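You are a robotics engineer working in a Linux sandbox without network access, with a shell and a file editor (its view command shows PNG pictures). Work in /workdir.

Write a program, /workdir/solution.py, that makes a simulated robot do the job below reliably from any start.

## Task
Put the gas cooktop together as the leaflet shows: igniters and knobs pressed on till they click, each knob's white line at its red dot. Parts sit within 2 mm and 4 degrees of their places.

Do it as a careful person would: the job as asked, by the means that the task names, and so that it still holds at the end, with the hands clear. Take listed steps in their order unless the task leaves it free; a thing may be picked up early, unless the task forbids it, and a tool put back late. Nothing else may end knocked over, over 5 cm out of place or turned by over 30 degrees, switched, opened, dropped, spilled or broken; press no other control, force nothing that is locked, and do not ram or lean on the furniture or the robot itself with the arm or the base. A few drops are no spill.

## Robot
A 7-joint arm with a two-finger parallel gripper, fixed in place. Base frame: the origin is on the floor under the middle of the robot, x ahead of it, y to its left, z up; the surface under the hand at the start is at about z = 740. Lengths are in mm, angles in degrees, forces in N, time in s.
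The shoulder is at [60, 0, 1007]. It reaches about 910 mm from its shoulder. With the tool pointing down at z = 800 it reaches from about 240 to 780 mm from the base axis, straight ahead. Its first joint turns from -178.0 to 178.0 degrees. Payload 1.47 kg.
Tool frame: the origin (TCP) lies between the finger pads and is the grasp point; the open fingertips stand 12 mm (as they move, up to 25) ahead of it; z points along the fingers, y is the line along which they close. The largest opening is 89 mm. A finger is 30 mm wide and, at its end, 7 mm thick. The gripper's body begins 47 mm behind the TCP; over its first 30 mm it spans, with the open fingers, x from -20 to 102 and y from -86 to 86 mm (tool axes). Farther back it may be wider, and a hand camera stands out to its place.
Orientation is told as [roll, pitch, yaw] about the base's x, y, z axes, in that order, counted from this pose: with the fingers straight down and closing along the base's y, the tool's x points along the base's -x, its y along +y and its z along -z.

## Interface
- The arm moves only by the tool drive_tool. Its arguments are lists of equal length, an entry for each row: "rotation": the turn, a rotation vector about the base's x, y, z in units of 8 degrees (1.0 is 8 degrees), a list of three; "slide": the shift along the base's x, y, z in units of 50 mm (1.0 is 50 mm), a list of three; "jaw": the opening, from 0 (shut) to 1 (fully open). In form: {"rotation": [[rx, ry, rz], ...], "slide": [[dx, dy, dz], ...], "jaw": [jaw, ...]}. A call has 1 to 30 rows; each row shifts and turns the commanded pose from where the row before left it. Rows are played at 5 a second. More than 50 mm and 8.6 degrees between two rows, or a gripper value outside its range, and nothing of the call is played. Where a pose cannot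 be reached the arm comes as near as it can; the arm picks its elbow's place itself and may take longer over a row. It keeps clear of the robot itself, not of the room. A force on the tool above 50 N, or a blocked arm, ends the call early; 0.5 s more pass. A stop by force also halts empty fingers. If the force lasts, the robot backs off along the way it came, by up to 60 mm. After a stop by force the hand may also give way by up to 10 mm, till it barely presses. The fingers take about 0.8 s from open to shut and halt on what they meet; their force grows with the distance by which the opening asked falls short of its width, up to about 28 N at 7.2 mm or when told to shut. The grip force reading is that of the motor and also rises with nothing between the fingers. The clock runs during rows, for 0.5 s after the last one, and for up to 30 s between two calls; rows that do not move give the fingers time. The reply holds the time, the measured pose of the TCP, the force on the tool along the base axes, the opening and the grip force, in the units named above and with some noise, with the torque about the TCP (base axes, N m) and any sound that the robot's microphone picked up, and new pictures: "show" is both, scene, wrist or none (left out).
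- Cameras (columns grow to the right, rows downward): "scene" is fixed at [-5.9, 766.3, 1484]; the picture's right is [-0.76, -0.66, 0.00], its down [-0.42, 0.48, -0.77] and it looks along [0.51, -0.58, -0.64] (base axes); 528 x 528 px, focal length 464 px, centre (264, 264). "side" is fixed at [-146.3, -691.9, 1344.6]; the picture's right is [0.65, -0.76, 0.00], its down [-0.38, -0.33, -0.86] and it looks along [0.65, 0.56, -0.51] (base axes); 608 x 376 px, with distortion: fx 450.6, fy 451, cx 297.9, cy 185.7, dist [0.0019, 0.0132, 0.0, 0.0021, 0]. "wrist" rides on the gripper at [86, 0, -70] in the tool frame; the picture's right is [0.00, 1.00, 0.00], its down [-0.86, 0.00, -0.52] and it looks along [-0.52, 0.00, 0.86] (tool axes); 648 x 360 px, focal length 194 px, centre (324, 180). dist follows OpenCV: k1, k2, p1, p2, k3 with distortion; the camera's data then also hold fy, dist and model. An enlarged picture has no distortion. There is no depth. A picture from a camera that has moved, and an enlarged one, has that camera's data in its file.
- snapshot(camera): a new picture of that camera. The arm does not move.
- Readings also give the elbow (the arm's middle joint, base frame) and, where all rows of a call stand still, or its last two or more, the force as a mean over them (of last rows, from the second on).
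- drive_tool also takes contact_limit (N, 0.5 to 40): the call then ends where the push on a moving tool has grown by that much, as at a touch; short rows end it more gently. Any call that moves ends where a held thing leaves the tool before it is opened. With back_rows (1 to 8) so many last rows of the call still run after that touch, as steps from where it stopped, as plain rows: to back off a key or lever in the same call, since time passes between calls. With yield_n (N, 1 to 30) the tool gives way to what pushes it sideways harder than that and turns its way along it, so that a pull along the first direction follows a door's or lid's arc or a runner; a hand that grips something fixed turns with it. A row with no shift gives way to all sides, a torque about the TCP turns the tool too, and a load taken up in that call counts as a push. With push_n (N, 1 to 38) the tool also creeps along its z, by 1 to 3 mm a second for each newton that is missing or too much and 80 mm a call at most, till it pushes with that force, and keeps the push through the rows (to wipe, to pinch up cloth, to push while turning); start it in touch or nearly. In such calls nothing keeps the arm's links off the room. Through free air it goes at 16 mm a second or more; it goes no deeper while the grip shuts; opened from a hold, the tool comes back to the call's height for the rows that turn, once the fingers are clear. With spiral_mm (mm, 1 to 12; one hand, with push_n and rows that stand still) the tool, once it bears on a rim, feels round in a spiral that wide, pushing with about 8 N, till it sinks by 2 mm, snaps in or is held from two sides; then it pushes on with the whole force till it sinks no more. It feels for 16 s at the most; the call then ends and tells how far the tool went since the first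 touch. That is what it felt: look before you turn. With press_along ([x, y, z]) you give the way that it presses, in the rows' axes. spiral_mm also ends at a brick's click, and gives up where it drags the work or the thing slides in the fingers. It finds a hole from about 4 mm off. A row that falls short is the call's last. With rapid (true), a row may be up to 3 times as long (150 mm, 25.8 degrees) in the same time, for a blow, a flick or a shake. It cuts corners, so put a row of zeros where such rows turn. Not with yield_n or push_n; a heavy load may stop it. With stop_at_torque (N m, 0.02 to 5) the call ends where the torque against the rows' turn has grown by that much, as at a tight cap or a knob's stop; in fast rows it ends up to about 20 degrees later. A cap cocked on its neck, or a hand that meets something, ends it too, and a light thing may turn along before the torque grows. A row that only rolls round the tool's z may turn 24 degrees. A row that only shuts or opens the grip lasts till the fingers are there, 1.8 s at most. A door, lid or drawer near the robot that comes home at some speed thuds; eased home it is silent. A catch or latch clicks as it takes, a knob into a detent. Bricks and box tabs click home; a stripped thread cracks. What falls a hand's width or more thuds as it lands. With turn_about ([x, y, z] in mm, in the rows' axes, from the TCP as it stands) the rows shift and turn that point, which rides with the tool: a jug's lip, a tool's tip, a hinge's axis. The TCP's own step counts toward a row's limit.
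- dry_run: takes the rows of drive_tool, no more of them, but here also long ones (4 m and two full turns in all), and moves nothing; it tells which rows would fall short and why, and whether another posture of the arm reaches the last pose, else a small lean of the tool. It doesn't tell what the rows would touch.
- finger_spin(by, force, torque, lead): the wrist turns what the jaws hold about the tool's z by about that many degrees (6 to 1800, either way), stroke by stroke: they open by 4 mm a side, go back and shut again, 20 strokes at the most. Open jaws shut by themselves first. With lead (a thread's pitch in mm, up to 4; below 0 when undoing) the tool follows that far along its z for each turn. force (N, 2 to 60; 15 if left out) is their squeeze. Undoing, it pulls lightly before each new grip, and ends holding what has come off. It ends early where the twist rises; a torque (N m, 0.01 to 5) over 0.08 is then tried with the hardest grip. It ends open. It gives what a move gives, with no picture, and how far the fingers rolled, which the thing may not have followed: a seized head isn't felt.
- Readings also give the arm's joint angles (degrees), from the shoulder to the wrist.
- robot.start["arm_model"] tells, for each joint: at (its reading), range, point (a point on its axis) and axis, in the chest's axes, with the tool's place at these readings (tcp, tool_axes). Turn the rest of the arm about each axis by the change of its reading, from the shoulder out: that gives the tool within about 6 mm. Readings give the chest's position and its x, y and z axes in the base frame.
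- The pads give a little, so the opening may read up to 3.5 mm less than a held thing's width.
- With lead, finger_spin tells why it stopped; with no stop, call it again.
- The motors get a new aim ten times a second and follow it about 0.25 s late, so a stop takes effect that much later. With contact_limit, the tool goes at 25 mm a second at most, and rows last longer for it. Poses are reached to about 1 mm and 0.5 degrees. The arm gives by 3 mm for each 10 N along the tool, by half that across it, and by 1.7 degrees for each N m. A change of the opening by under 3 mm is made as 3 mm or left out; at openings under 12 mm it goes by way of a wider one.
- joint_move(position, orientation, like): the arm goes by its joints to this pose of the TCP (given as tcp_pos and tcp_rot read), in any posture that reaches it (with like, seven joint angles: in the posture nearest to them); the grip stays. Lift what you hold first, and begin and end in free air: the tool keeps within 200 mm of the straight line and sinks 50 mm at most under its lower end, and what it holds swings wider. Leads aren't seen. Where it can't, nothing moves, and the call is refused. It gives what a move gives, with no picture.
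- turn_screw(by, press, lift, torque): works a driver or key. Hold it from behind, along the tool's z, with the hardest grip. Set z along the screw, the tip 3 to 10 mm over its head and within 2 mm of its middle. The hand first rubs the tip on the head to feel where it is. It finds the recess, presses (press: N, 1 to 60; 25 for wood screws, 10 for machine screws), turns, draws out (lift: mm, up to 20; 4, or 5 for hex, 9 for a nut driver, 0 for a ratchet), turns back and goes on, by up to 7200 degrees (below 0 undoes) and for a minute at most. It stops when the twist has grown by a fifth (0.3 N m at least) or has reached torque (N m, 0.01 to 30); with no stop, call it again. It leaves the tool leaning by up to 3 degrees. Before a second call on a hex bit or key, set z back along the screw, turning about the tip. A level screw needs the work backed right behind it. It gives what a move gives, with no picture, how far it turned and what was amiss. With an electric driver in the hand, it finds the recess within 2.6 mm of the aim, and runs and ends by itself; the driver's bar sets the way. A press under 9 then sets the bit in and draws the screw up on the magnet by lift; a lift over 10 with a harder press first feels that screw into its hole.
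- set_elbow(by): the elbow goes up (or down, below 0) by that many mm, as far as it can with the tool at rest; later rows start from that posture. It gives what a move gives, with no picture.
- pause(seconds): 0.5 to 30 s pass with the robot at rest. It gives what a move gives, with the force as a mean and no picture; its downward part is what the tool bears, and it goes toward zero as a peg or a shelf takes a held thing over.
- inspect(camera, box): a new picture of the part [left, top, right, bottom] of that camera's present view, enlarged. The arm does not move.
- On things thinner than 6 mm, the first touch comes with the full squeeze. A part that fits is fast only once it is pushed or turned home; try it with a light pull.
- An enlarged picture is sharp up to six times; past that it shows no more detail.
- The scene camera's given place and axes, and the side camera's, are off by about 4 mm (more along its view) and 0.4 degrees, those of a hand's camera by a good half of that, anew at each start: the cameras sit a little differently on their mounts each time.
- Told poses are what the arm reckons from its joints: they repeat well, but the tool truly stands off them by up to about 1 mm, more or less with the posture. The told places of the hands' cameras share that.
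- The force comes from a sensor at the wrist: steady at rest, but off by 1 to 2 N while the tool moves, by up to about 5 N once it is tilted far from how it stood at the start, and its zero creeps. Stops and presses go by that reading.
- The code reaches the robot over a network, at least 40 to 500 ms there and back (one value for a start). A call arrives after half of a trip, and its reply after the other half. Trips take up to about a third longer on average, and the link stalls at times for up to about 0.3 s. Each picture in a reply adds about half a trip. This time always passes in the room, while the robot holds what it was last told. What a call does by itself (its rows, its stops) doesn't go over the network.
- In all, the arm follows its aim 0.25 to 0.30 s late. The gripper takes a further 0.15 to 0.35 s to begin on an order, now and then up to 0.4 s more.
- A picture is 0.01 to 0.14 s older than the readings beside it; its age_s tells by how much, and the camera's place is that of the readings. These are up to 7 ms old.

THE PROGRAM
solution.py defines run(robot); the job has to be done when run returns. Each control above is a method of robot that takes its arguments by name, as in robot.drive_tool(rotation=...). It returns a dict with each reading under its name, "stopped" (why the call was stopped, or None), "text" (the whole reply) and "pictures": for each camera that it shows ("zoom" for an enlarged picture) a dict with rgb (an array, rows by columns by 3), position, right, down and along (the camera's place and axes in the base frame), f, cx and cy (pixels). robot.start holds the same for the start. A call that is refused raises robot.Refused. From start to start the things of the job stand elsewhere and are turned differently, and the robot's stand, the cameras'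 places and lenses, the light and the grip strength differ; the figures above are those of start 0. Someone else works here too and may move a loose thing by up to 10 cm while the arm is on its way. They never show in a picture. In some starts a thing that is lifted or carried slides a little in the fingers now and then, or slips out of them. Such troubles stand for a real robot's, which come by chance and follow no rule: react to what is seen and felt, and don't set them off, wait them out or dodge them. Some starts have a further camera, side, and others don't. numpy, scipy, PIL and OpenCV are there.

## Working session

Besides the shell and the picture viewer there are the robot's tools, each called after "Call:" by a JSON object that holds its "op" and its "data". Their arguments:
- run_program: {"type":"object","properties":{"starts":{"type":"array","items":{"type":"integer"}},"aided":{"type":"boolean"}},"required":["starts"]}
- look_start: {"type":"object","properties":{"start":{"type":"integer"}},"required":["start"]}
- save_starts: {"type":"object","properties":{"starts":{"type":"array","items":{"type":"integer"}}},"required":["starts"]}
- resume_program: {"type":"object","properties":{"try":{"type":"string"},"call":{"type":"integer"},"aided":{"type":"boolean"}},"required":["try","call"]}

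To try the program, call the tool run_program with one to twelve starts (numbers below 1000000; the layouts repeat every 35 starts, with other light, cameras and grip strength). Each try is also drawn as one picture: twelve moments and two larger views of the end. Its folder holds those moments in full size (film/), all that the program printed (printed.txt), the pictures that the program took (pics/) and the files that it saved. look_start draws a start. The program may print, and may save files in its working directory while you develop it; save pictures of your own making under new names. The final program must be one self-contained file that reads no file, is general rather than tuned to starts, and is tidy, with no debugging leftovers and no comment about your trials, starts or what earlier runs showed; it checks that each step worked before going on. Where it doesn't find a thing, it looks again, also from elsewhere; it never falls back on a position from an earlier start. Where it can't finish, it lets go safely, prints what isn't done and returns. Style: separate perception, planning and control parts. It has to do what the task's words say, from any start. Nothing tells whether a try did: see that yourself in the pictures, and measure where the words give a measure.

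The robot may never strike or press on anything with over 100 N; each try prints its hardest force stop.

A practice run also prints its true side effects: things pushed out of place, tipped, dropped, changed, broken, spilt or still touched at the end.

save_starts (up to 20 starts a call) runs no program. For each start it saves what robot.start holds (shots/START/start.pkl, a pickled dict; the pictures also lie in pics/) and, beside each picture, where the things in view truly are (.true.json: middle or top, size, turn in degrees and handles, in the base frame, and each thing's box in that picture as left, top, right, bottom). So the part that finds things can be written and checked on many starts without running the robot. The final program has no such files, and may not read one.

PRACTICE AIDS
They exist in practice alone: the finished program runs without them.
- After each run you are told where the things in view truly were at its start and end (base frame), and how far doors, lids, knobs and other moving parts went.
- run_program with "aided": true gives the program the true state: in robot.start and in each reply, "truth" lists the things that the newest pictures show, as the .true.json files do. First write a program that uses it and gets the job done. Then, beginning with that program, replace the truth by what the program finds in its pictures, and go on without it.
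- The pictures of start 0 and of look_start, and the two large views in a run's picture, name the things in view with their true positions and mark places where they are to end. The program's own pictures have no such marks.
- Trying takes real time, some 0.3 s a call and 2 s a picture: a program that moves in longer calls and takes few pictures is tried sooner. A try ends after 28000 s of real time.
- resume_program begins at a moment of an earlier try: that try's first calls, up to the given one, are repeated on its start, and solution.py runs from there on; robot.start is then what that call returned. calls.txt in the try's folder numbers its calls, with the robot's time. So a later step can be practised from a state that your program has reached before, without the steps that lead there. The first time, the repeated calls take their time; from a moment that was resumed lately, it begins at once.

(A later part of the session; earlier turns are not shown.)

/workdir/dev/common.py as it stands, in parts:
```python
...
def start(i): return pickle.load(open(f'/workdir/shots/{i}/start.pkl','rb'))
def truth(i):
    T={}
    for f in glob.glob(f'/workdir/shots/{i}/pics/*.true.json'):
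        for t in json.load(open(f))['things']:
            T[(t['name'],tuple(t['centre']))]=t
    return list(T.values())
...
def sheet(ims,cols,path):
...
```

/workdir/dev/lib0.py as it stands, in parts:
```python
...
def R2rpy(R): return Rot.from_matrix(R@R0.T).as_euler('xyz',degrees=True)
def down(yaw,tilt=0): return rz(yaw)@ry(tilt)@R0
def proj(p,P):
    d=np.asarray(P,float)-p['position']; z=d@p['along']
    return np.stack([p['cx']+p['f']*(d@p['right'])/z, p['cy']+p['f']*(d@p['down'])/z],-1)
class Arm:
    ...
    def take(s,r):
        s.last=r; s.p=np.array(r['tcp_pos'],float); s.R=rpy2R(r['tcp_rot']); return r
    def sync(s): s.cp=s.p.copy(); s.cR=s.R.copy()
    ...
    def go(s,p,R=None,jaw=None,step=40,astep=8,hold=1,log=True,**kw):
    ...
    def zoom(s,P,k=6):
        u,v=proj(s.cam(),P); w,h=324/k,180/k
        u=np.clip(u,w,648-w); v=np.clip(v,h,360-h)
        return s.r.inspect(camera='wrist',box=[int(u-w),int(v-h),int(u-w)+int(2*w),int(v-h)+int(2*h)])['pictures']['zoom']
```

```bash
cd /workdir; head -30 runs/004_start0/printed.txt; ls runs/004_start0/pics | grep png; cat runs/004_start0/calls.txt | cut -c1-150 | head -8; cd dev; python3 -c "
from common import *
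fs=sorted(glob.glob('../runs/004_start0/pics/*.png'))[3:]
ims=[np.array(Image.open(f).convert('RGB'))[:360] for f in fs]
sheet(ims[:15],3,'../pics/a.png')
"
```

```text
go [ 520   30 1000] [0. 0. 0.] -> [ 519.6   30.4 1000.3] [-0.1, 0.0, 0.0] F [0.2, 0.4, 0.1] w 88.8 0.0 None q [-72.8, -10.5, 72.2, 114.5, 10.6, 69.1, 175.4]
clock: 2.3
tcp_pos: [519.6, 30.4, 1000.3]
tcp_rot: [-0.1, 0.0, 0.0]
contact_force: [0.2, 0.4, 0.1]
wrist_torque: [-0.06, 0.03, 0.0]
gripper_width: 88.8
gripper_force: 0.0
joint angles: [-72.8, -10.5, 72.2, 114.5, 10.6, 69.1, 175.4]
elbow: [96.8, 51.0, 1298.0]
joints allow a turn about the tool's z of: [30.0, -350.0]
chest position: [0.0, 0.0, 1006.8]
chest axes: [[1.0, 0.0, 0.0], [0.0, 1.0, 0.0], [0.0, 0.0, 1.0]]
go [620 160 860] [0. 0. 0.] -> [619.7 160.6 859.4] [-0.1, 0.0, 0.0] F [0.1, 0.2, 0.1] w 88.8 0.1 None q [-117.6, -45.1, 119.4, 95.3, 42.6, 65.7, 170.2]
go [620 -10 860] [0. 0. 0.] -> [619.7 -10.1 860.4] [0.0, 0.0, 0.0] F [0.0, 0.3, 0.0] w 88.8 0.0 None q [-130.6, -41.5, 117.7, 101.6, 41.2, 63.1, 152.8]
go [ 600 -170  860] [0. 0. 0.] -> [ 599.6 -170.1  860.3] [0.0, 0.1, 0.0] F [0.2, 0.3, 0.3] w 88.8 0.0 None q [-148.2, -42.5, 118.2, 99.9, 41.5, 63.8, 136.4]
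go [ 600 -170  900] [0. 0. 0.] -> [ 599.9 -169.7  900.2] [-0.1, 0.0, 0.0] F [0.2, 0.2, 0.1] w 88.8 0.0 None q [-146.5, -40.2, 114.6, 97.5, 39.1, 68.5, 137.9]
go [ 450 -170  900] [0. 0. 0.] -> [ 449.8 -169.1  900.3] [-0.1, 0.0, 0.0] F [0.2, 0.3, -0.2] w 88.8 0.1 None q [-107.8, -24.2, 80.0, 131.3, 28.8, 56.6, 134.4]
go [ 523. -366.  839.] [0. 0. 0.] -> [ 522.8 -366.1  838.6] [0.0, 0.1, 0.0] F [0.6, 0.0, -0.1] w 88.8 0.2 None q [-173.7, -48.2, 120.9, 93.8, 44.9, 64.7, 115.1]
go [ 636. -382.  819.] [0. 0. 0.] -> [ 597.8 -376.4  825.6] [0.0, 0.1, -0.1] F [0.3, 0.4, -0.1] w 88.8 0.1 None q [-175.4, -81.5, 91.1, 69.8, 81.5, 91.9, 114.9]
go [ 422. -449.  817.] [0. 0. 0.] -> [ 384.7 -443.2  823.7] [-0.1, 0.1, -0.1] F [0.3, 0.1, -0.1] w 88.8 0.0 None q [-173.4, -80.4, 88.0, 102.5, 80.1, 89.8, 84.1]
go [ 409. -253.  815.] [0. 0. 0.] -> [ 371.6 -247.1  821.2] [-0.2, 0.1, -0.1] F [0.0, 0.0, -0.3] w 88.8 0.0 None q [-134.0, -83.1, 81.9, 135.9, 79.3, 90.5, 89.7]
go [ 448. -149.  815.] [0. 0. 0.] -> [ 410.4 -142.9  821.2] [-0.2, 0.1, -0.1] F [0.0, 0.0, 0.0] w 88.8 0.0 None q [-115.1, -85.8, 80.5, 139.5, 79.9, 92.8, 104.9]
go [430.  70. 825.] [0. 0. 0.] -> [392.4  76.7 832. ] [-0.2, 0.0, -0.1] F [0.2, 0.1, -0.1] w 88.8 0.0 None q [-75.5, -92.5, 76.2, 146.0, 79.7, 99.6, 137.9]
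go [391. 174. 814.] [0. 0. 0.] -> [353.2 180.6 820.4] [-0.2, 0.0, -0.1] F [0.1, -0.1, 0.0] w 88.8 0.0 None q [-61.8, -111.0, 74.0, 145.5, 89.3, 116.1, 155.6]
go [446. 266. 825.] [0. 0. 0.] -> [408.5 272.3 832. ] [-0.2, 0.0, -0.1] F [0.1, -0.1, -0.1] w 88.8 0.1 None q [-67.5, -96.2, 76.3, 125.9, 86.8, 104.7, 166.9]
go [513. 380. 839.] [0. 0. 0.] -> [449.1 342.9 840.5] [-0.2, 0.0, 0.1] F [0.1, -0.4, -0.2] w 88.8 0.0 None q [-75.6, -93.3, 76.3, 108.8, 88.5, 104.0, 175.6]
go [504. 528. 819.] [0. 0. 0.] -> [448.4 345.2 838.6] [-0.3, 0.1, 0.4] F [0.0, -0.2, 0.1] w 88.8 0.0 None q [-75.6, -93.3, 76.5, 108.5, 88.5, 103.9, 175.7]
go [640 400 900] [ 0.  0. 30.] -> [584.  216.8 920.2] [0.0, 0.1, 30.8] F [0.3, 0.1, 0.1] w 88.8 0.0 None q [-103.8, -81.9, 73.8, 91.7, 81.1, 105.8, 131.3]
go [ 500  100 1000] [0. 0. 0.] -> [ 443.8  -83.9 1019.6] [0.0, -0.1, 0.5] F [0.2, 0.2, 0.0] w 88.8 0.0 None q [-114.4, -74.5, 56.5, 119.0, 58.6, 109.7, 115.8]
000_scene.png
000_side.png
000_wrist.png
001_wrist.png
002_wrist.png
003_zoom.png
005_wrist.png
006_zoom.png
007_wrist.png
009_zoom.png
014_zoom.png
016_zoom.png
019_zoom.png
021_zoom.png
023_zoom.png
026_zoom.png
029_zoom.png
031_zoom.png
033_zoom.png
036_zoom.png
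037_wrist.png
038_zoom.png
039_zoom.png
040_zoom.png
041_zoom.png
1 2.3 s drive_tool
2 4.9 s drive_tool
3 5.4 s inspect
4 7.7 s drive_tool
5 8.2 s inspect
6 10.5 s drive_tool
7 11.0 s inspect
8 12.4 s drive_tool
```

View /workdir/pics/a.png

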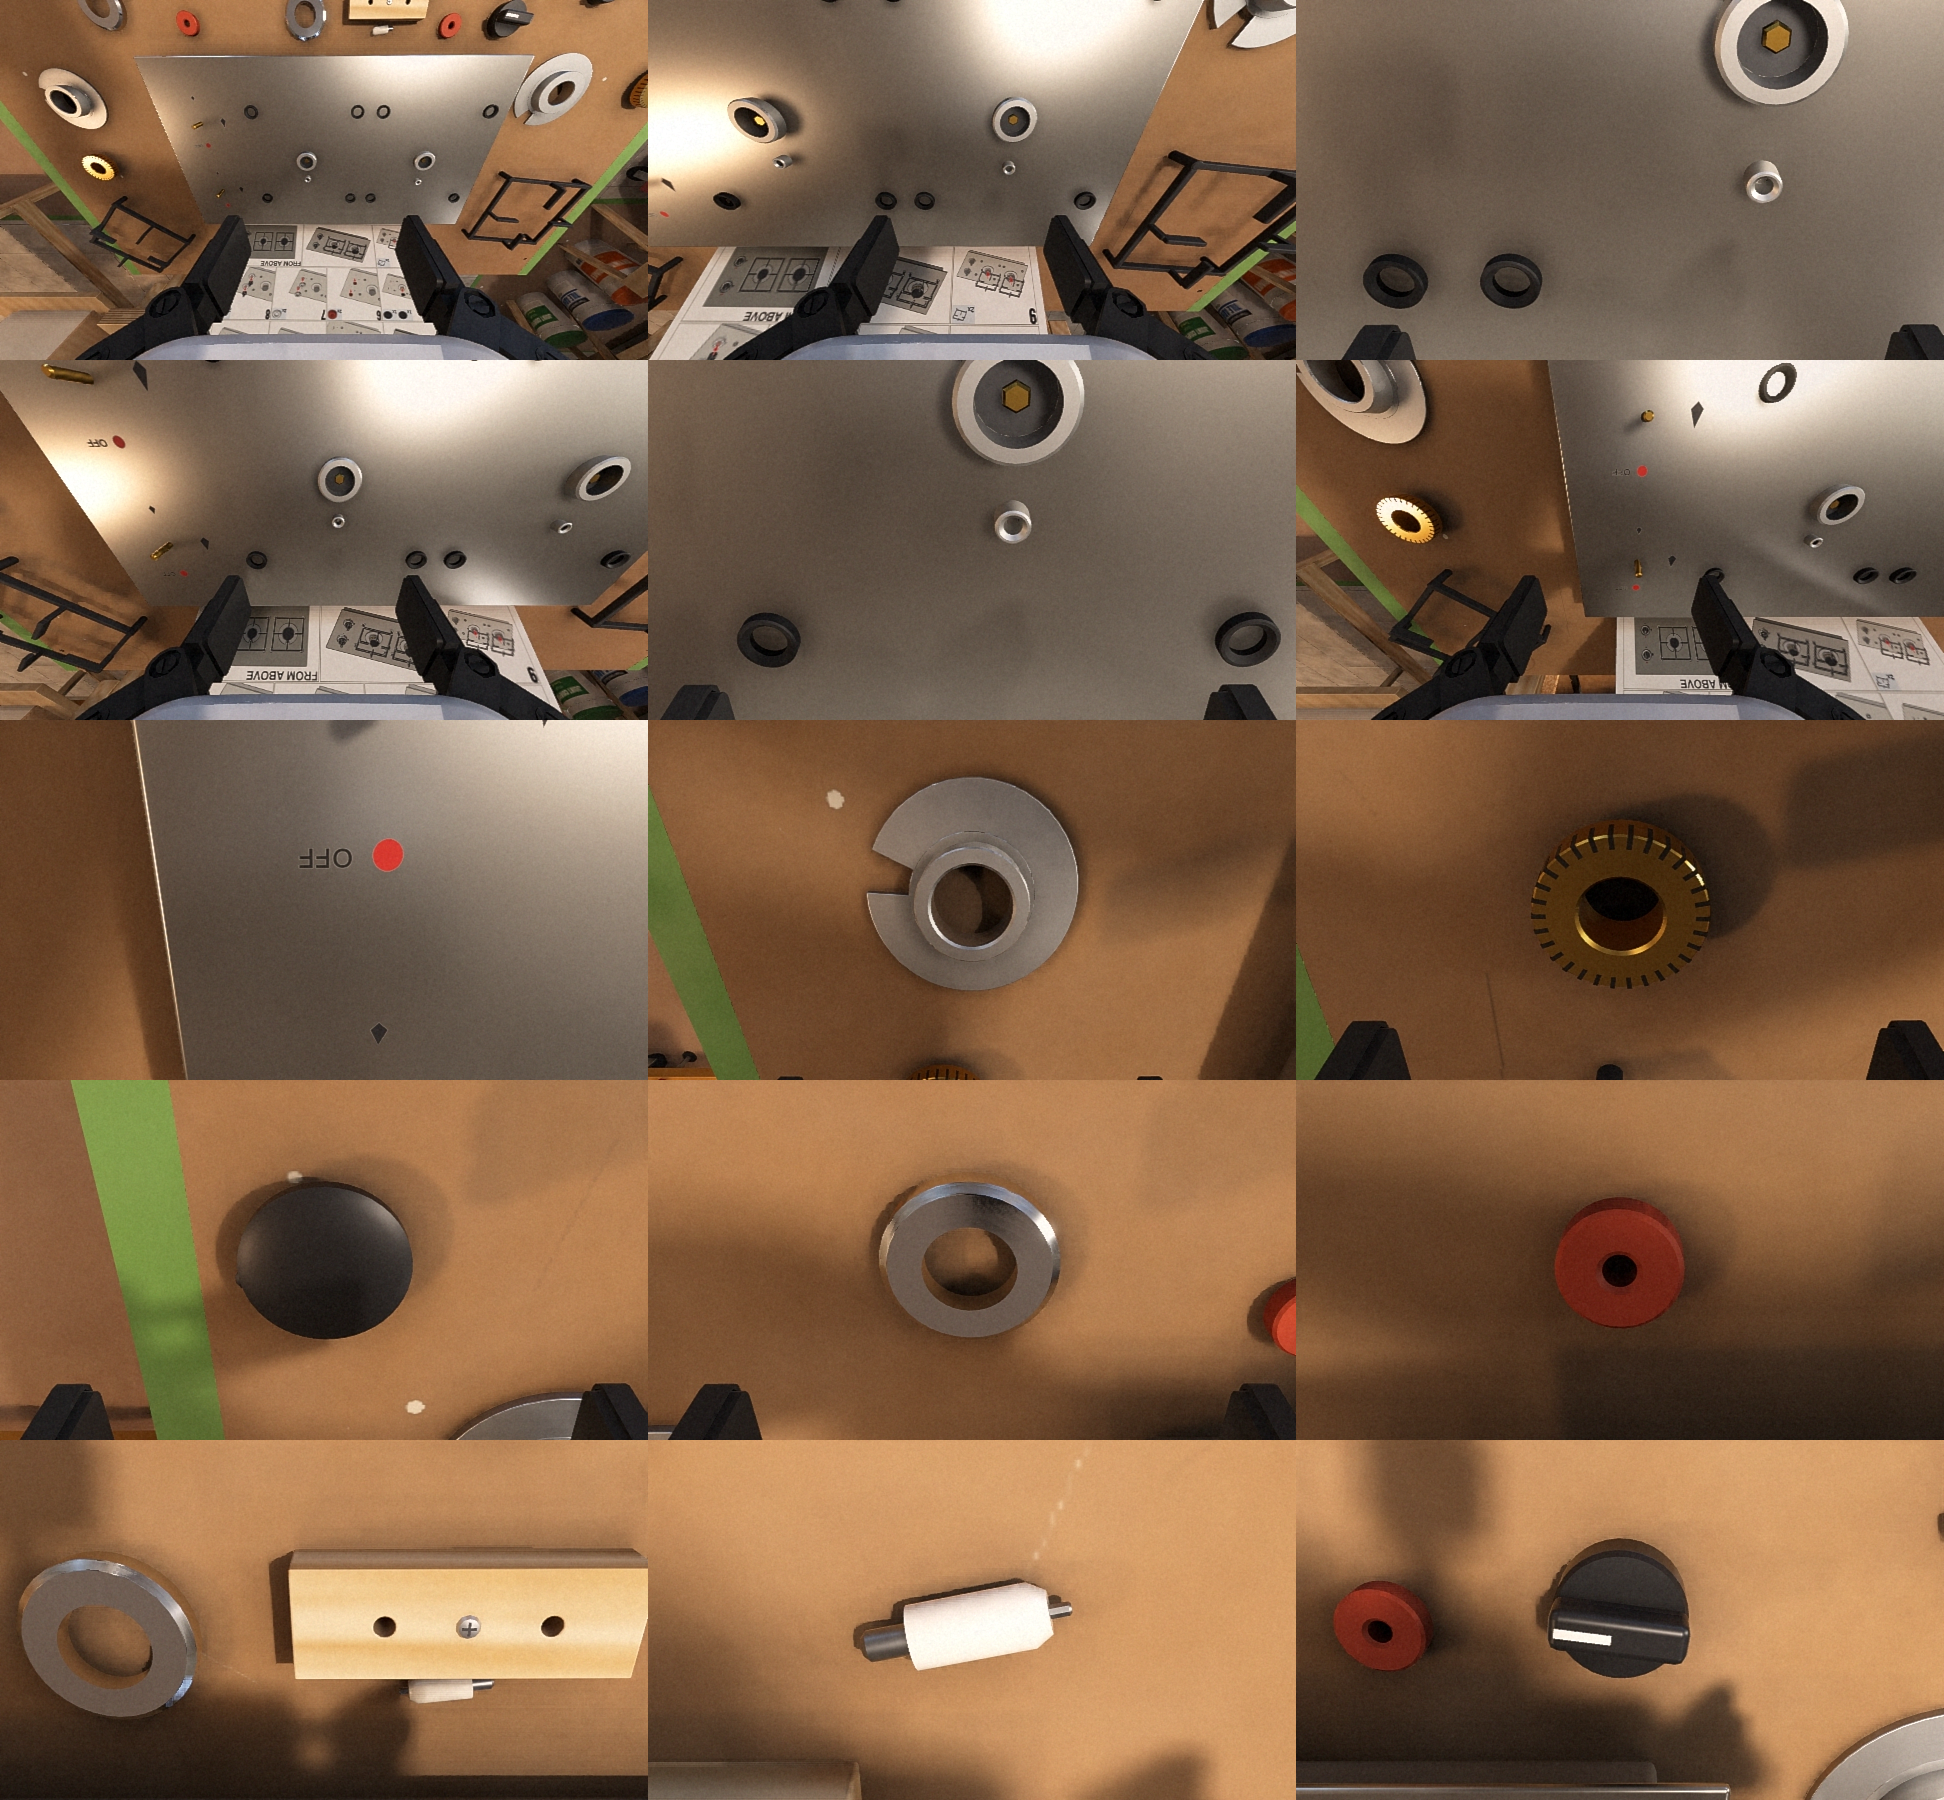

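```bash
cd /workdir; cat > dev/kin.py <<'EOF'
class Kin:
    def __init__(s,start):
        m=start['arm_model']; s.at=np.array(m['at']); s.rng=np.array(m['range'])
        C=np.array(start['chest axes']).T; o=np.array(start['chest position'])
        s.pt=np.array(m['point'])@C.T+o; s.ax=np.array(m['axis'])@C.T; s.ax/=np.linalg.norm(s.ax,axis=1)[:,None]
        s.tcp=C@m['tcp']+o; s.R=C@np.array(m['tool_axes']).T
    def fk(s,q):
        R=np.eye(3); t=np.zeros(3); pts=[];axs=[]
        for i in range(7):
            pts.append(R@s.pt[i]+t); axs.append(R@s.ax[i])
            Q=cv2.Rodrigues(s.ax[i]*np.radians(q[i]-s.at[i]))[0]
            t=t+R@(s.pt[i]-Q@s.pt[i]); R=R@Q
        return R@s.tcp+t,R@s.R,np.array(pts),np.array(axs)
    def ik(s,p,R,q0,free=(0,1,3,4,5,6)):
        q=np.array(q0,float); free=list(free)
        for it in range(60):
            t,Q,pts,axs=s.fk(q)
            e=np.r_[p-t,200*cv2.Rodrigues(R@Q.T)[0].ravel()]
            if np.linalg.norm(e)<0.05: return q
            J=np.r_[np.cross(axs,t-pts).T,200*axs.T][:,free]
            dq=np.degrees(np.linalg.solve(J.T@J+25*np.eye(len(free)),J.T@e))
            q[free]+=dq*min(1,20/np.abs(dq).max())
        return None
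EOF
cd dev; cat lib0.py kin.py > t.py; cat >> t.py <<'EOF'
import pickle
np.set_printoptions(precision=1,suppress=True)
s=pickle.load(open('../shots/0/start.pkl','rb')); k=Kin(s)
print(k.fk([-117.6, -45.1, 119.4, 95.3, 42.6, 65.7, 170.2])[:2])
print(k.fk([0]*7))
for r in (260,300,400,500,600,700,750,780,800):
  for z in (760,850,950):
    print(r,z,k.ik(np.array([r,0,z]),down(180),[0,20,0,80,0,60,0]))
for i in range(35):
    s=pickle.load(open(f'../shots/{i}/start.pkl','rb')); print(i,s['joint angles'],s['arm_model']['point'][0])
EOF
python3 t.py
```

```text
(array([619.8, 160.6, 859.7]), array([[-1., -0.,  0.],
       [-0.,  1., -0.],
       [-0., -0., -1.]]))
(array([ -41.1,    0.1, 1889.2]), array([[-1., -0., -0.],
       [ 0., -1., -0.],
       [-0., -0.,  1.]]), array([[  60. ,   -0. , 1006.8],
       [  60. ,   -0. , 1006.8],
       [  60. ,   -0. , 1299.8],
       [ 112.5,   -0.1, 1299.8],
       [  34.9,   -0. , 1642.3],
       [  34.9,   -0. , 1642.3],
       [ -41.1,    0. , 1739.4]]), array([[ 0.,  0.,  1.],
       [ 0.,  1.,  0.],
       [ 0., -0.,  1.],
       [ 0.,  1.,  0.],
       [-0., -0.,  1.],
       [ 0.,  1.,  0.],
       [-0., -0.,  1.]]))
260 760 [  0.  -25.4   0.  183.   -0.   22.4  -0. ]
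260 850 [  0.  -53.2   0.  177.2  -0.   56.   -0. ]
260 950 [  0.  -59.9   0.  163.   -0.   76.9  -0. ]
300 760 [  0.  -14.8   0.  175.2  -0.   19.6   0. ]
300 850 [  0.  -38.8   0.  170.7  -0.   48.1  -0. ]
300 950 [  0.  -48.4   0.  158.3  -0.   70.1  -0. ]
400 760 [  0.    2.7   0.  155.8  -0.   21.5   0. ]
400 850 [  0.  -13.9   0.  152.8  -0.   41.1  -0. ]
400 950 [  0.  -24.4   0.  143.4  -0.   61.   -0. ]
500 760 [  0.   16.7   0.  135.2  -0.   28.1   0. ]
500 850 [  0.    4.3   0.  132.8  -0.   42.9  -0. ]
500 950 [  0.   -4.5   0.  124.9  -0.   59.7  -0. ]
600 760 [  0.   30.7   0.  112.    0.   37.4  -0. ]
600 850 [  0.   21.    0.  109.7   0.   49.3  -0. ]
600 950 [  0.   14.1   0.  102.    0.   63.9  -0. ]
700 760 [ 0.  47.4  0.  82.4  0.  50.2 -0. ]
700 850 [ 0.  39.8  0.  79.8  0.  60.5 -0. ]
700 950 [ 0.  35.6  0.  70.   0.  74.4 -0. ]
750 760 [ 0.  59.3  0.  60.8  0.  59.9 -0. ]
750 850 [ 0. 53.  0. 57.  0. 70. -0.]
750 950 [ 0.  54.1  0.  38.7  0.  87.2 -0. ]
780 760 [ 0.  72.3  0.  36.9  0.  70.8 -0. ]
780 850 None
780 950 None
800 760 None
800 850 None
800 950 None
0 [-47.0, -13.6, 19.9, 108.4, 4.6, 84.3, 151.9] [60.0, 0.0, 0.0]
1 [55.0, -40.0, -38.4, 127.4, -23.7, 86.2, -154.8] [60.0, 0.0, 0.0]
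2 [87.6, -40.1, -50.2, 116.6, -29.7, 91.5, -135.8] [60.0, 0.0, 0.0]
3 [77.1, -52.5, -57.0, 126.9, -41.9, 88.8, -145.0] [60.0, 0.0, 0.0]
4 [74.9, 4.3, 1.0, 94.6, -0.1, 81.2, -104.0] [60.0, 0.0, 0.0]
5 [58.0, -23.7, 0.0, 123.6, 0.0, 80.0, -122.0] [60.0, 0.0, 0.0]
6 [64.3, -11.8, -33.9, 111.4, -6.7, 78.4, -147.6] [60.0, 0.0, 0.0]
7 [65.4, -16.4, -0.3, 113.6, -0.1, 82.8, -115.0] [60.0, 0.0, 0.0]
8 [85.8, 63.2, -116.9, 121.5, 53.2, 96.3, 135.7] [60.0, 0.0, 0.0]
9 [-42.3, -14.7, 17.1, 114.7, 4.4, 79.4, 153.5] [60.0, 0.0, 0.0]
10 [-41.1, -13.1, 6.2, 117.7, 1.5, 75.4, 144.7] [60.0, 0.0, 0.0]
11 [-35.4, -6.0, -2.1, 103.0, -0.2, 83.1, 142.5] [60.0, 0.0, 0.0]
12 [70.3, -10.1, 0.3, 118.9, 0.1, 71.2, -109.3] [60.0, 0.0, 0.0]
13 [-45.2, -14.4, 21.3, 116.6, 5.3, 77.0, 154.3] [60.0, 0.0, 0.0]
14 [65.5, -37.9, -37.3, 131.6, -22.1, 80.9, -141.6] [60.0, 0.0, 0.0]
15 [40.1, 1.6, 1.9, 102.5, -0.1, 75.9, -138.0] [60.0, 0.0, 0.0]
16 [57.7, -19.8, -0.5, 131.2, -0.2, 68.6, -122.7] [60.0, 0.0, 0.0]
17 [-85.2, -15.2, 0.2, 128.0, -0.1, 67.3, 95.0] [60.0, 0.0, 0.0]
18 [37.4, 1.3, 2.2, 100.2, -0.1, 78.5, -140.4] [60.0, 0.0, 0.0]
19 [52.1, -24.4, 0.7, 136.3, 0.2, 68.1, -127.3] [60.0, 0.0, 0.0]
20 [86.2, -23.0, 0.5, 119.1, 0.2, 83.9, -93.3] [60.0, 0.0, 0.0]
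21 [47.6, -5.6, 0.9, 102.5, 0.0, 83.1, -131.4] [60.0, 0.0, 0.0]
22 [35.7, 1.3, 2.3, 105.6, -0.1, 73.0, -142.0] [60.0, 0.0, 0.0]
23 [85.6, -13.4, 0.8, 125.9, 0.2, 67.5, -93.8] [60.0, 0.0, 0.0]
24 [-74.3, -15.0, -1.0, 127.8, -0.3, 67.2, 104.8] [60.0, 0.0, 0.0]
25 [49.3, -13.1, -13.2, 109.7, -3.0, 83.1, -143.2] [60.0, 0.0, 0.0]
26 [-25.3, 0.7, -3.5, 94.4, 0.0, 84.9, 151.2] [60.0, 0.0, 0.0]
27 [-39.6, -13.6, 8.2, 113.4, 1.9, 80.0, 148.0] [60.0, 0.0, 0.0]
28 [-98.0, -47.3, 62.2, 119.2, 40.6, 88.2, 132.6] [60.0, 0.0, 0.0]
29 [42.5, 2.2, 1.6, 105.7, -0.1, 72.2, -135.9] [60.0, 0.0, 0.0]
30 [-35.8, -4.4, 2.4, 100.8, 0.3, 83.6, 146.5] [60.0, 0.0, 0.0]
31 [-71.1, -23.2, 0.1, 135.0, 0.1, 68.2, 108.9] [60.0, 0.0, 0.0]
32 [94.8, 4.9, 0.4, 104.9, 0.0, 70.1, -84.7] [60.0, 0.0, 0.0]
33 [90.9, -40.7, -59.2, 114.9, -34.1, 89.1, -140.2] [60.0, 0.0, 0.0]
34 [45.1, -10.8, 0.1, 122.6, 0.0, 68.2, -134.9] [60.0, 0.0, 0.0]
```

```bash
cd /workdir; cat > dev/e2.py <<'EOF'
def run(robot):
    a=Arm(robot); k=Kin(robot.start)
    def jm(p,R,q0=None):
        p=np.array(p,float); q1=np.degrees(np.arctan2(p[1],p[0]-60)); yaw=np.degrees(np.arctan2(-R[0,1],R[1,1]))
        q=k.ik(p,R,[q1,10,0,120,0,50,(q1-yaw)%360-180])
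        r=a.take(robot.joint_move(position=p.tolist(),orientation=R2rpy(R).tolist(),like=q.tolist())); a.sync(); print('jm',q.round(),r['joint angles'],r['tcp_pos'],r['tcp_rot'],r['clock'])
    jm([500,0,1000],down(180))
    # leaflet
    a.go([640,60,1000],down(180,0)); 
    a.go([560,60,950],down(180,70),show='both')
    for box in ([216,60,432,180],[216,160,432,280]):
        robot.inspect(camera='wrist',box=box)
    a.go([560,60,950],down(180,0))
    a.go([500,200,860],down(90))
    sc=robot.start['pictures']['scene']
    for jaw in (89,50,20,0):
        a.go([500,200,860],down(140),jaw=jaw,hold=8)
        u,v=proj(sc,a.p+[0,0,30]); robot.inspect(camera='scene',box=[int(u-60),int(v-60),int(u+60),int(v+60)])
    a.go([500,200,860],down(50),jaw=9,hold=8)
    u,v=proj(sc,a.p+[0,0,30]); robot.inspect(camera='scene',box=[int(u-60),int(v-60),int(u+60),int(v+60)])
    u,v=proj(sc,a.p+[0,0,-10]); robot.inspect(camera='scene',box=[int(u-30),int(v-30),int(u+30),int(v+30)])
    for jaw in (0,9,20,40,50,62,75,89):
        a.go([490,100,820],down(180),jaw=jaw,hold=8)
        a.go([490,100,770],step=4,contact_limit=3,hold=0)
        print('TOUCH',jaw,a.last['text'][:300].replace('\n','; '))
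        r=a.take(robot.pause(seconds=0.5)); print('  rest',r['tcp_pos'],r['contact_force'])
    a.go([490,100,820],down(180),jaw=9,hold=8,show='wrist')
    a.go([500,-290,820],down(180),jaw=9,hold=8)
    a.go([620,-290,800],down(180),jaw=9,hold=8)
    a.go([620,-290,740],step=4,contact_limit=3,hold=0)
    r=a.take(robot.pause(seconds=0.5)); print('  rest',r['tcp_pos'],r['contact_force'])
    a.go([500,0,950],down(180),jaw=89)
EOF
cat dev/lib0.py dev/kin.py dev/e2.py > solution.py; cd dev; python3 -c "
from common import *
import collections
D=collections.defaultdict(list)
for i in range(35):
    for t in truth(i): D[t['name']].append(np.hypot(t['centre'][0]-60,t['centre'][1]))
for k,v in D.items(): print(k,np.round(np.percentile(v,[0,10,50,90,100])))
"
```

```text
large burner base [463. 532. 582. 619. 660.]
large burner crown [464. 548. 654. 699. 721.]
large burner cap [413. 475. 530. 634. 704.]
pan support [724. 746. 790. 828. 848.]
knob seal [260. 283. 331. 409. 554.]
knob collar [306. 320. 373. 541. 671.]
small burner base [431. 531. 583. 637. 680.]
small burner crown [455. 545. 641. 694. 718.]
small burner cap [258. 442. 523. 607. 723.]
igniter [261. 282. 328. 369. 398.]
burner knob [315. 343. 395. 475. 511.]
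```

Call:
{"op": "run_program", "data": {"starts": [0]}}

```text
start 0: the program ran to its end; ended at 109 s after 48 calls; force stops 2, the hardest at 50 N; side effects: ck top was pushed out of place; picture: runs/005_start0/film.png
truly, at the start (base frame, mm): large burner base middle [473.0, 380.0, 749.0], turned -119.0 degrees; large burner crown middle [464.0, 528.0, 749.0], turned -164.0 degrees; large burner cap middle [361.0, 513.0, 747.0], turned -141.0 degrees; pan support middle [701.0, 439.0, 766.0], turned -6.0 degrees; knob seal middle [388.0, -149.0, 744.0], turned 103.0 degrees; knob collar middle [380.0, 6.0, 745.0], turned 168.0 degrees; small burner base middle [483.0, -366.0, 749.0], turned 165.0 degrees; small burner crown middle [596.0, -382.0, 749.0], turned -91.0 degrees; small burner cap middle [382.0, -449.0, 747.0], turned 179.0 degrees; pan support middle [783.0, -391.0, 766.0], turned -47.0 degrees; knob seal middle [392.0, 196.0, 744.0], turned -81.0 degrees; knob collar middle [369.0, -253.0, 745.0], turned 128.0 degrees; igniter middle [331.0, 174.0, 744.0], turned -79.0 degrees; burner knob middle [353.0, 377.0, 753.0], turned 28.0 degrees; igniter middle [396.0, 107.0, 744.0], turned 97.0 degrees; burner knob middle [386.0, 266.0, 753.0], turned 172.0 degrees
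truly, at the end (base frame, mm): large burner base middle [473.0, 380.0, 749.0], turned -119.0 degrees; large burner crown middle [464.0, 528.0, 749.0], turned -164.0 degrees; large burner cap middle [361.0, 513.0, 747.0], turned -141.0 degrees; pan support middle [701.0, 439.0, 766.0], turned -6.0 degrees; knob seal middle [388.0, -149.0, 744.0], turned 103.0 degrees; knob collar middle [380.0, 6.0, 745.0], turned 168.0 degrees; small burner base middle [494.0, -398.0, 749.0], turned 144.0 degrees; small burner crown middle [596.0, -382.0, 749.0], turned -91.0 degrees; small burner cap middle [382.0, -449.0, 747.0], turned 179.0 degrees; pan support middle [793.0, -400.0, 766.0], turned -52.0 degrees; knob seal middle [392.0, 196.0, 744.0], turned -81.0 degrees; knob collar middle [369.0, -253.0, 745.0], turned 128.0 degrees; igniter middle [331.0, 174.0, 744.0], turned -79.0 degrees; burner knob middle [353.0, 377.0, 753.0], turned 28.0 degrees; burner knob middle [386.0, 266.0, 753.0], turned 172.0 degrees; gas cooktop middle [610.0, -102.0, 770.0], turned -74.0 degrees
-4.4, 37.9, 16.4]
go [490 100 770] [  0.   0. 180.] -> [490.  100.8 796.8] [0.0, 0.0, 179.9] F [-0.7, 0.2, 1.7] w 75.2 0.7 stopped in row 8: the force on the tool changed by as much as was asked; the commanded pose now lies on the row's line, as far along as the tool got q [-5.0, 12.0, 18.0, 134.4, -6.5, 34.3, 18.0]
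TOUCH 75 clock: 84.2; tcp_pos: [490.0, 100.8, 796.8]; tcp_rot: [0.0, 0.0, 179.9]; contact_force: [-0.7, 0.2, 1.7]; wrist_torque: [-0.07, 0.01, -0.03]; gripper_width: 75.2; gripper_force: 0.7; joint angles: [-5.0, 12.0, 18.0, 134.4, -6.5, 34.3, 18.0]; elbow: [171.1, 6.9, 1283.2]; joints allow a turn about the tool's z
  rest [490.1, 100.8, 796.9] [-0.3, 0.4, 1.0]
go [490 100 820] [  0.   0. 180.] -> [490.2  99.4 819.8] [0.0, 0.0, 180.0] F [0.1, 0.2, 0.1] w 88.8 0.2 None q [-5.6, 8.7, 18.5, 133.9, -4.5, 37.9, 16.3]
go [490 100 770] [  0.   0. 180.] -> [490.2  99.5 791.9] [0.0, 0.0, 179.9] F [0.0, 0.3, 0.8] w 88.8 0.2 stopped in row 10: the force on the tool changed by as much as was asked; the commanded pose now lies on the row's line, as far along as the tool got q [-4.8, 12.7, 17.5, 134.6, -6.9, 33.5, 18.1]
TOUCH 89 clock: 91.2; tcp_pos: [490.2, 99.5, 791.9]; tcp_rot: [0.0, 0.0, 179.9]; contact_force: [0.0, 0.3, 0.8]; wrist_torque: [-0.07, 0.0, -0.01]; gripper_width: 88.8; gripper_force: 0.2; joint angles: [-4.8, 12.7, 17.5, 134.6, -6.9, 33.5, 18.1]; elbow: [173.9, 6.0, 1281.9]; joints allow a turn about the tool's z of
  rest [490.2, 99.5, 791.9] [0.0, 0.3, 0.2]
go [490 100 820] [  0.   0. 180.] -> [489.6  99.8 820.2] [0.1, 0.0, -179.6] F [0.1, 0.2, 0.0] w 8.4 0.1 None q [-5.3, 8.6, 18.4, 133.9, -4.6, 38.1, 16.1]
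go [ 500 -290  820] [  0.   0. 180.] -> [ 499.7 -282.6  818.1] [-0.7, -0.4, -178.7] F [-1.9, 13.5, 2.0] w 9.6 1.3 None q [-33.0, 21.8, 0.2, 114.5, 0.4, 44.4, -34.5]
go [ 620 -290  800] [  0.   0. 180.] -> [ 622.8 -290.7  805.1] [0.2, 0.2, -179.3] F [2.1, 2.6, 6.1] w 8.0 0.0 None q [-27.7, 41.7, 0.6, 84.5, -0.6, 53.5, -27.6]
go [ 620 -290  740] [  0.   0. 180.] -> [ 622.9 -290.6  805.4] [0.1, 0.1, -179.3] F [3.5, 1.6, 0.2] w 8.0 0.0 stopped in row 2: the force on the tool changed by as much as was asked; the commanded pose now lies on the row's line, as far along as the tool got q [-27.7, 41.7, 0.6, 84.2, -0.6, 53.9, -27.6]
  rest [622.8, -290.8, 805.5] [5.4, 1.2, -0.1]
go [500   0 950] [  0.   0. 180.] -> [4.961e+02 8.000e-01 9.495e+02] [-0.2, -0.2, 179.8] F [0.1, 0.2, 0.2] w 88.4 0.1 None q [-10.1, -5.1, 9.8, 125.5, 1.2, 59.7, -0.7]
```

```bash
cd /workdir; grep -v TOUCH runs/005_start0/printed.txt | sed 's/stopped in row/SIR/; s/the force on the tool changed.*got//' | cut -c1-210; cd dev; python3 -c "
from common import *
fs=sorted(glob.glob('../runs/005_start0/pics/*zoom.png'))
print(fs)
ims=[np.array(Image.open(f).convert('RGB')) for f in fs]
sheet(ims[2:8],3,'../pics/a.png')
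sheet([cv2.resize(i[::-1,::-1],None,fx=1.5,fy=1.5) for i in ims[:2]+[np.array(Image.open(glob.glob('../runs/005_start0/pics/00[1-9]_wrist.png')[0]).convert('RGB'))]],2,'../pics/b.png')
"
```

```text
jm [  0.  -7.   0. 119.  -0.  68.  -0.] [-6.6, -6.6, 6.3, 118.6, 0.9, 68.2, -0.6] [500.0, 0.4, 1000.2] [-0.1, -0.3, 180.0] 4.0
go [ 640   60 1000] [  0.   0. 180.] -> [640.2  59.6 999.6] [0.2, 0.2, 179.8] F [0.0, 0.2, 0.1] w 88.8 0.1 None q [3.7, 21.4, 2.8, 83.7, -1.3, 74.7, 6.9]
go [560  60 950] [  0.  70. 180.] -> [559.8  59.5 948.5] [-0.2, 70.1, 179.7] F [0.0, 0.2, 0.0] w 88.8 0.1 None q [-100.2, -30.6, 106.8, 158.8, -2.3, -56.7, 31.8]
go [560  60 950] [  0.   0. 180.] -> [559.5  59.4 949.4] [0.0, 0.5, 180.0] F [0.4, 0.3, -0.1] w 88.8 0.0 None q [-5.9, 7.1, 13.2, 111.7, -1.9, 60.9, 8.2]
go [500 200 860] [ 0.  0. 90.] -> [499.7 200.1 859. ] [0.2, 0.3, 90.0] F [0.0, -0.2, 0.1] w 88.8 0.0 None q [11.4, 11.1, 13.5, 122.6, -3.8, 47.0, 117.3]
go [500 200 860] [  0.   0. 140.] -> [499.9 200.2 859.4] [0.2, 0.5, 140.0] F [0.3, 0.1, -0.1] w 88.8 0.0 None q [7.3, 11.1, 17.9, 122.8, -5.4, 46.7, 68.5]
go [500 200 860] [  0.   0. 140.] -> [499.9 200.2 859.4] [0.2, 0.5, 140.0] F [0.2, 0.0, -0.2] w 50.0 0.1 None q [7.3, 11.1, 17.9, 122.8, -5.4, 46.7, 68.5]
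go [500 200 860] [  0.   0. 140.] -> [499.9 200.2 859.4] [0.2, 0.5, 140.0] F [0.3, 0.1, 0.0] w 20.0 0.2 None q [7.3, 11.1, 17.9, 122.8, -5.4, 46.7, 68.5]
go [500 200 860] [  0.   0. 140.] -> [499.9 200.2 859.4] [0.2, 0.5, 140.0] F [0.1, 0.1, -0.1] w 0.0 22.8 None q [7.3, 11.1, 17.9, 122.8, -5.4, 46.7, 68.5]
go [500 200 860] [ 0.  0. 50.] -> [500.1 199.8 859.1] [0.3, 0.2, 50.1] F [0.2, 0.0, -0.2] w 10.0 0.0 None q [16.1, 10.9, 8.5, 122.6, -1.9, 46.9, 155.7]
go [490 100 820] [  0.   0. 180.] -> [489.7 100.  818.9] [0.3, 0.4, 179.9] F [0.2, 0.4, -0.1] w 0.0 22.6 None q [-6.2, 8.7, 19.4, 134.2, -5.3, 37.4, 17.2]
go [490 100 770] [  0.   0. 180.] -> [490.   99.5 804.2] [0.2, 0.3, 179.9] F [-0.7, -0.7, 1.5] w 0.4 0.0 SIR 6: the force on the tool passed its limit at 50 N (the readings are from after the stop); the command
  rest [489.9, 99.8, 804.2] [-0.2, 0.1, 0.1]
go [490 100 820] [  0.   0. 180.] -> [490.2 100.3 820.1] [-0.2, 0.1, -180.0] F [0.0, 0.1, -0.4] w 8.0 0.1 None q [-6.3, 8.7, 19.4, 133.9, -4.5, 37.9, 16.4]
go [490 100 770] [  0.   0. 180.] -> [490.5 100.4 809.8] [-0.2, 0.1, -180.0] F [-0.5, 0.2, 1.4] w 8.0 0.0 SIR 5:  q [-6.1, 10.2, 19.0, 134.1, -5.4, 36.2, 17.0]
  rest [490.5, 100.5, 809.8] [-0.1, 0.2, 0.2]
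go [490 100 820] [  0.   0. 180.] -> [489.6  99.7 819.8] [0.2, -0.3, -180.0] F [0.1, 0.2, 0.0] w 20.0 0.0 None q [-6.1, 8.8, 19.2, 133.6, -4.8, 38.4, 16.7]
go [490 100 770] [  0.   0. 180.] -> [489.4  99.8 810.2] [0.2, -0.3, -180.0] F [0.0, 0.2, 0.6] w 20.0 0.0 SIR 5: the force on the tool passed its limit at 50 N (the readings are from after the stop); the comman
  rest [489.5, 99.9, 810.4] [0.3, 0.1, 0.0]
go [490 100 820] [  0.   0. 180.] -> [490.1 100.3 819.6] [-0.1, 0.0, -180.0] F [0.2, 0.2, 0.0] w 40.0 0.1 None q [-6.1, 8.8, 19.2, 133.9, -4.5, 37.9, 16.3]
go [490 100 770] [  0.   0. 180.] -> [490.5 100.3 808.8] [-0.1, 0.0, -180.0] F [-0.5, 0.3, 1.4] w 40.0 0.4 SIR 5:  q [-5.8, 10.3, 18.8, 134.1, -5.5, 36.2, 17.1]
  rest [490.5, 100.3, 808.9] [-0.3, 0.1, 0.4]
go [490 100 820] [  0.   0. 180.] -> [490.   99.9 820.3] [-0.1, 0.0, -180.0] F [0.1, 0.3, -0.2] w 50.0 0.1 None q [-6.0, 8.7, 19.1, 133.9, -4.4, 38.0, 16.3]
go [490 100 770] [  0.   0. 180.] -> [489.7  99.1 807.7] [0.0, 0.0, 180.0] F [-0.5, 0.3, 1.8] w 50.0 0.0 SIR 5:  q [-5.7, 10.4, 18.6, 134.3, -5.5, 36.0, 17.0]
  rest [489.8, 99.0, 807.7] [-0.3, 0.2, 1.0]
go [490 100 820] [  0.   0. 180.] -> [489.7 100.8 820. ] [-0.1, 0.0, 180.0] F [0.2, 0.3, -0.1] w 62.0 0.0 None q [-5.9, 8.6, 19.0, 133.9, -4.4, 37.9, 16.4]
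go [490 100 770] [  0.   0. 180.] -> [490.  100.6 800.5] [0.0, 0.0, 180.0] F [0.1, 0.3, 0.5] w 62.0 0.0 SIR 7:  q [-5.3, 11.5, 18.3, 134.4, -6.2, 34.8, 17.7]
  rest [490.1, 100.6, 800.5] [-0.1, 0.2, 0.6]
go [490 100 820] [  0.   0. 180.] -> [490.3 100.4 819.9] [-0.1, 0.0, 180.0] F [0.0, 0.1, 0.1] w 74.8 0.0 None q [-5.7, 8.7, 18.8, 133.8, -4.4, 37.9, 16.4]
go [490 100 770] [  0.   0. 180.] -> [490.  100.8 796.8] [0.0, 0.0, 179.9] F [-0.7, 0.2, 1.7] w 75.2 0.7 SIR 8:  q [-5.0, 12.0, 18.0, 134.4, -6.5, 34.3, 18.0]
  rest [490.1, 100.8, 796.9] [-0.3, 0.4, 1.0]
go [490 100 820] [  0.   0. 180.] -> [490.2  99.4 819.8] [0.0, 0.0, 180.0] F [0.1, 0.2, 0.1] w 88.8 0.2 None q [-5.6, 8.7, 18.5, 133.9, -4.5, 37.9, 16.3]
go [490 100 770] [  0.   0. 180.] -> [490.2  99.5 791.9] [0.0, 0.0, 179.9] F [0.0, 0.3, 0.8] w 88.8 0.2 SIR 10:  q [-4.8, 12.7, 17.5, 134.6, -6.9, 33.5, 18.1]
  rest [490.2, 99.5, 791.9] [0.0, 0.3, 0.2]
go [490 100 820] [  0.   0. 180.] -> [489.6  99.8 820.2] [0.1, 0.0, -179.6] F [0.1, 0.2, 0.0] w 8.4 0.1 None q [-5.3, 8.6, 18.4, 133.9, -4.6, 38.1, 16.1]
go [ 500 -290  820] [  0.   0. 180.] -> [ 499.7 -282.6  818.1] [-0.7, -0.4, -178.7] F [-1.9, 13.5, 2.0] w 9.6 1.3 None q [-33.0, 21.8, 0.2, 114.5, 0.4, 44.4, -34.5]
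go [ 620 -290  800] [  0.   0. 180.] -> [ 622.8 -290.7  805.1] [0.2, 0.2, -179.3] F [2.1, 2.6, 6.1] w 8.0 0.0 None q [-27.7, 41.7, 0.6, 84.5, -0.6, 53.5, -27.6]
go [ 620 -290  740] [  0.   0. 180.] -> [ 622.9 -290.6  805.4] [0.1, 0.1, -179.3] F [3.5, 1.6, 0.2] w 8.0 0.0 SIR 2:  q [-27.7, 41.7, 0.6, 84.2, -0.6, 53.9, -27.6]
  rest [622.8, -290.8, 805.5] [5.4, 1.2, -0.1]
go [500   0 950] [  0.   0. 180.] -> [4.961e+02 8.000e-01 9.495e+02] [-0.2, -0.2, 179.8] F [0.1, 0.2, 0.2] w 88.4 0.1 None q [-10.1, -5.1, 9.8, 125.5, 1.2, 59.7, -0.7]
['../runs/005_start0/pics/005_zoom.png', '../runs/005_start0/pics/006_zoom.png', '../runs/005_start0/pics/011_zoom.png', '../runs/005_start0/pics/014_zoom.png', '../runs/005_start0/pics/016_zoom.png', '../runs/005_start0/pics/019_zoom.png', '../runs/005_start0/pics/022_zoom.png', '../runs/005_start0/pics/023_zoom.png']
```

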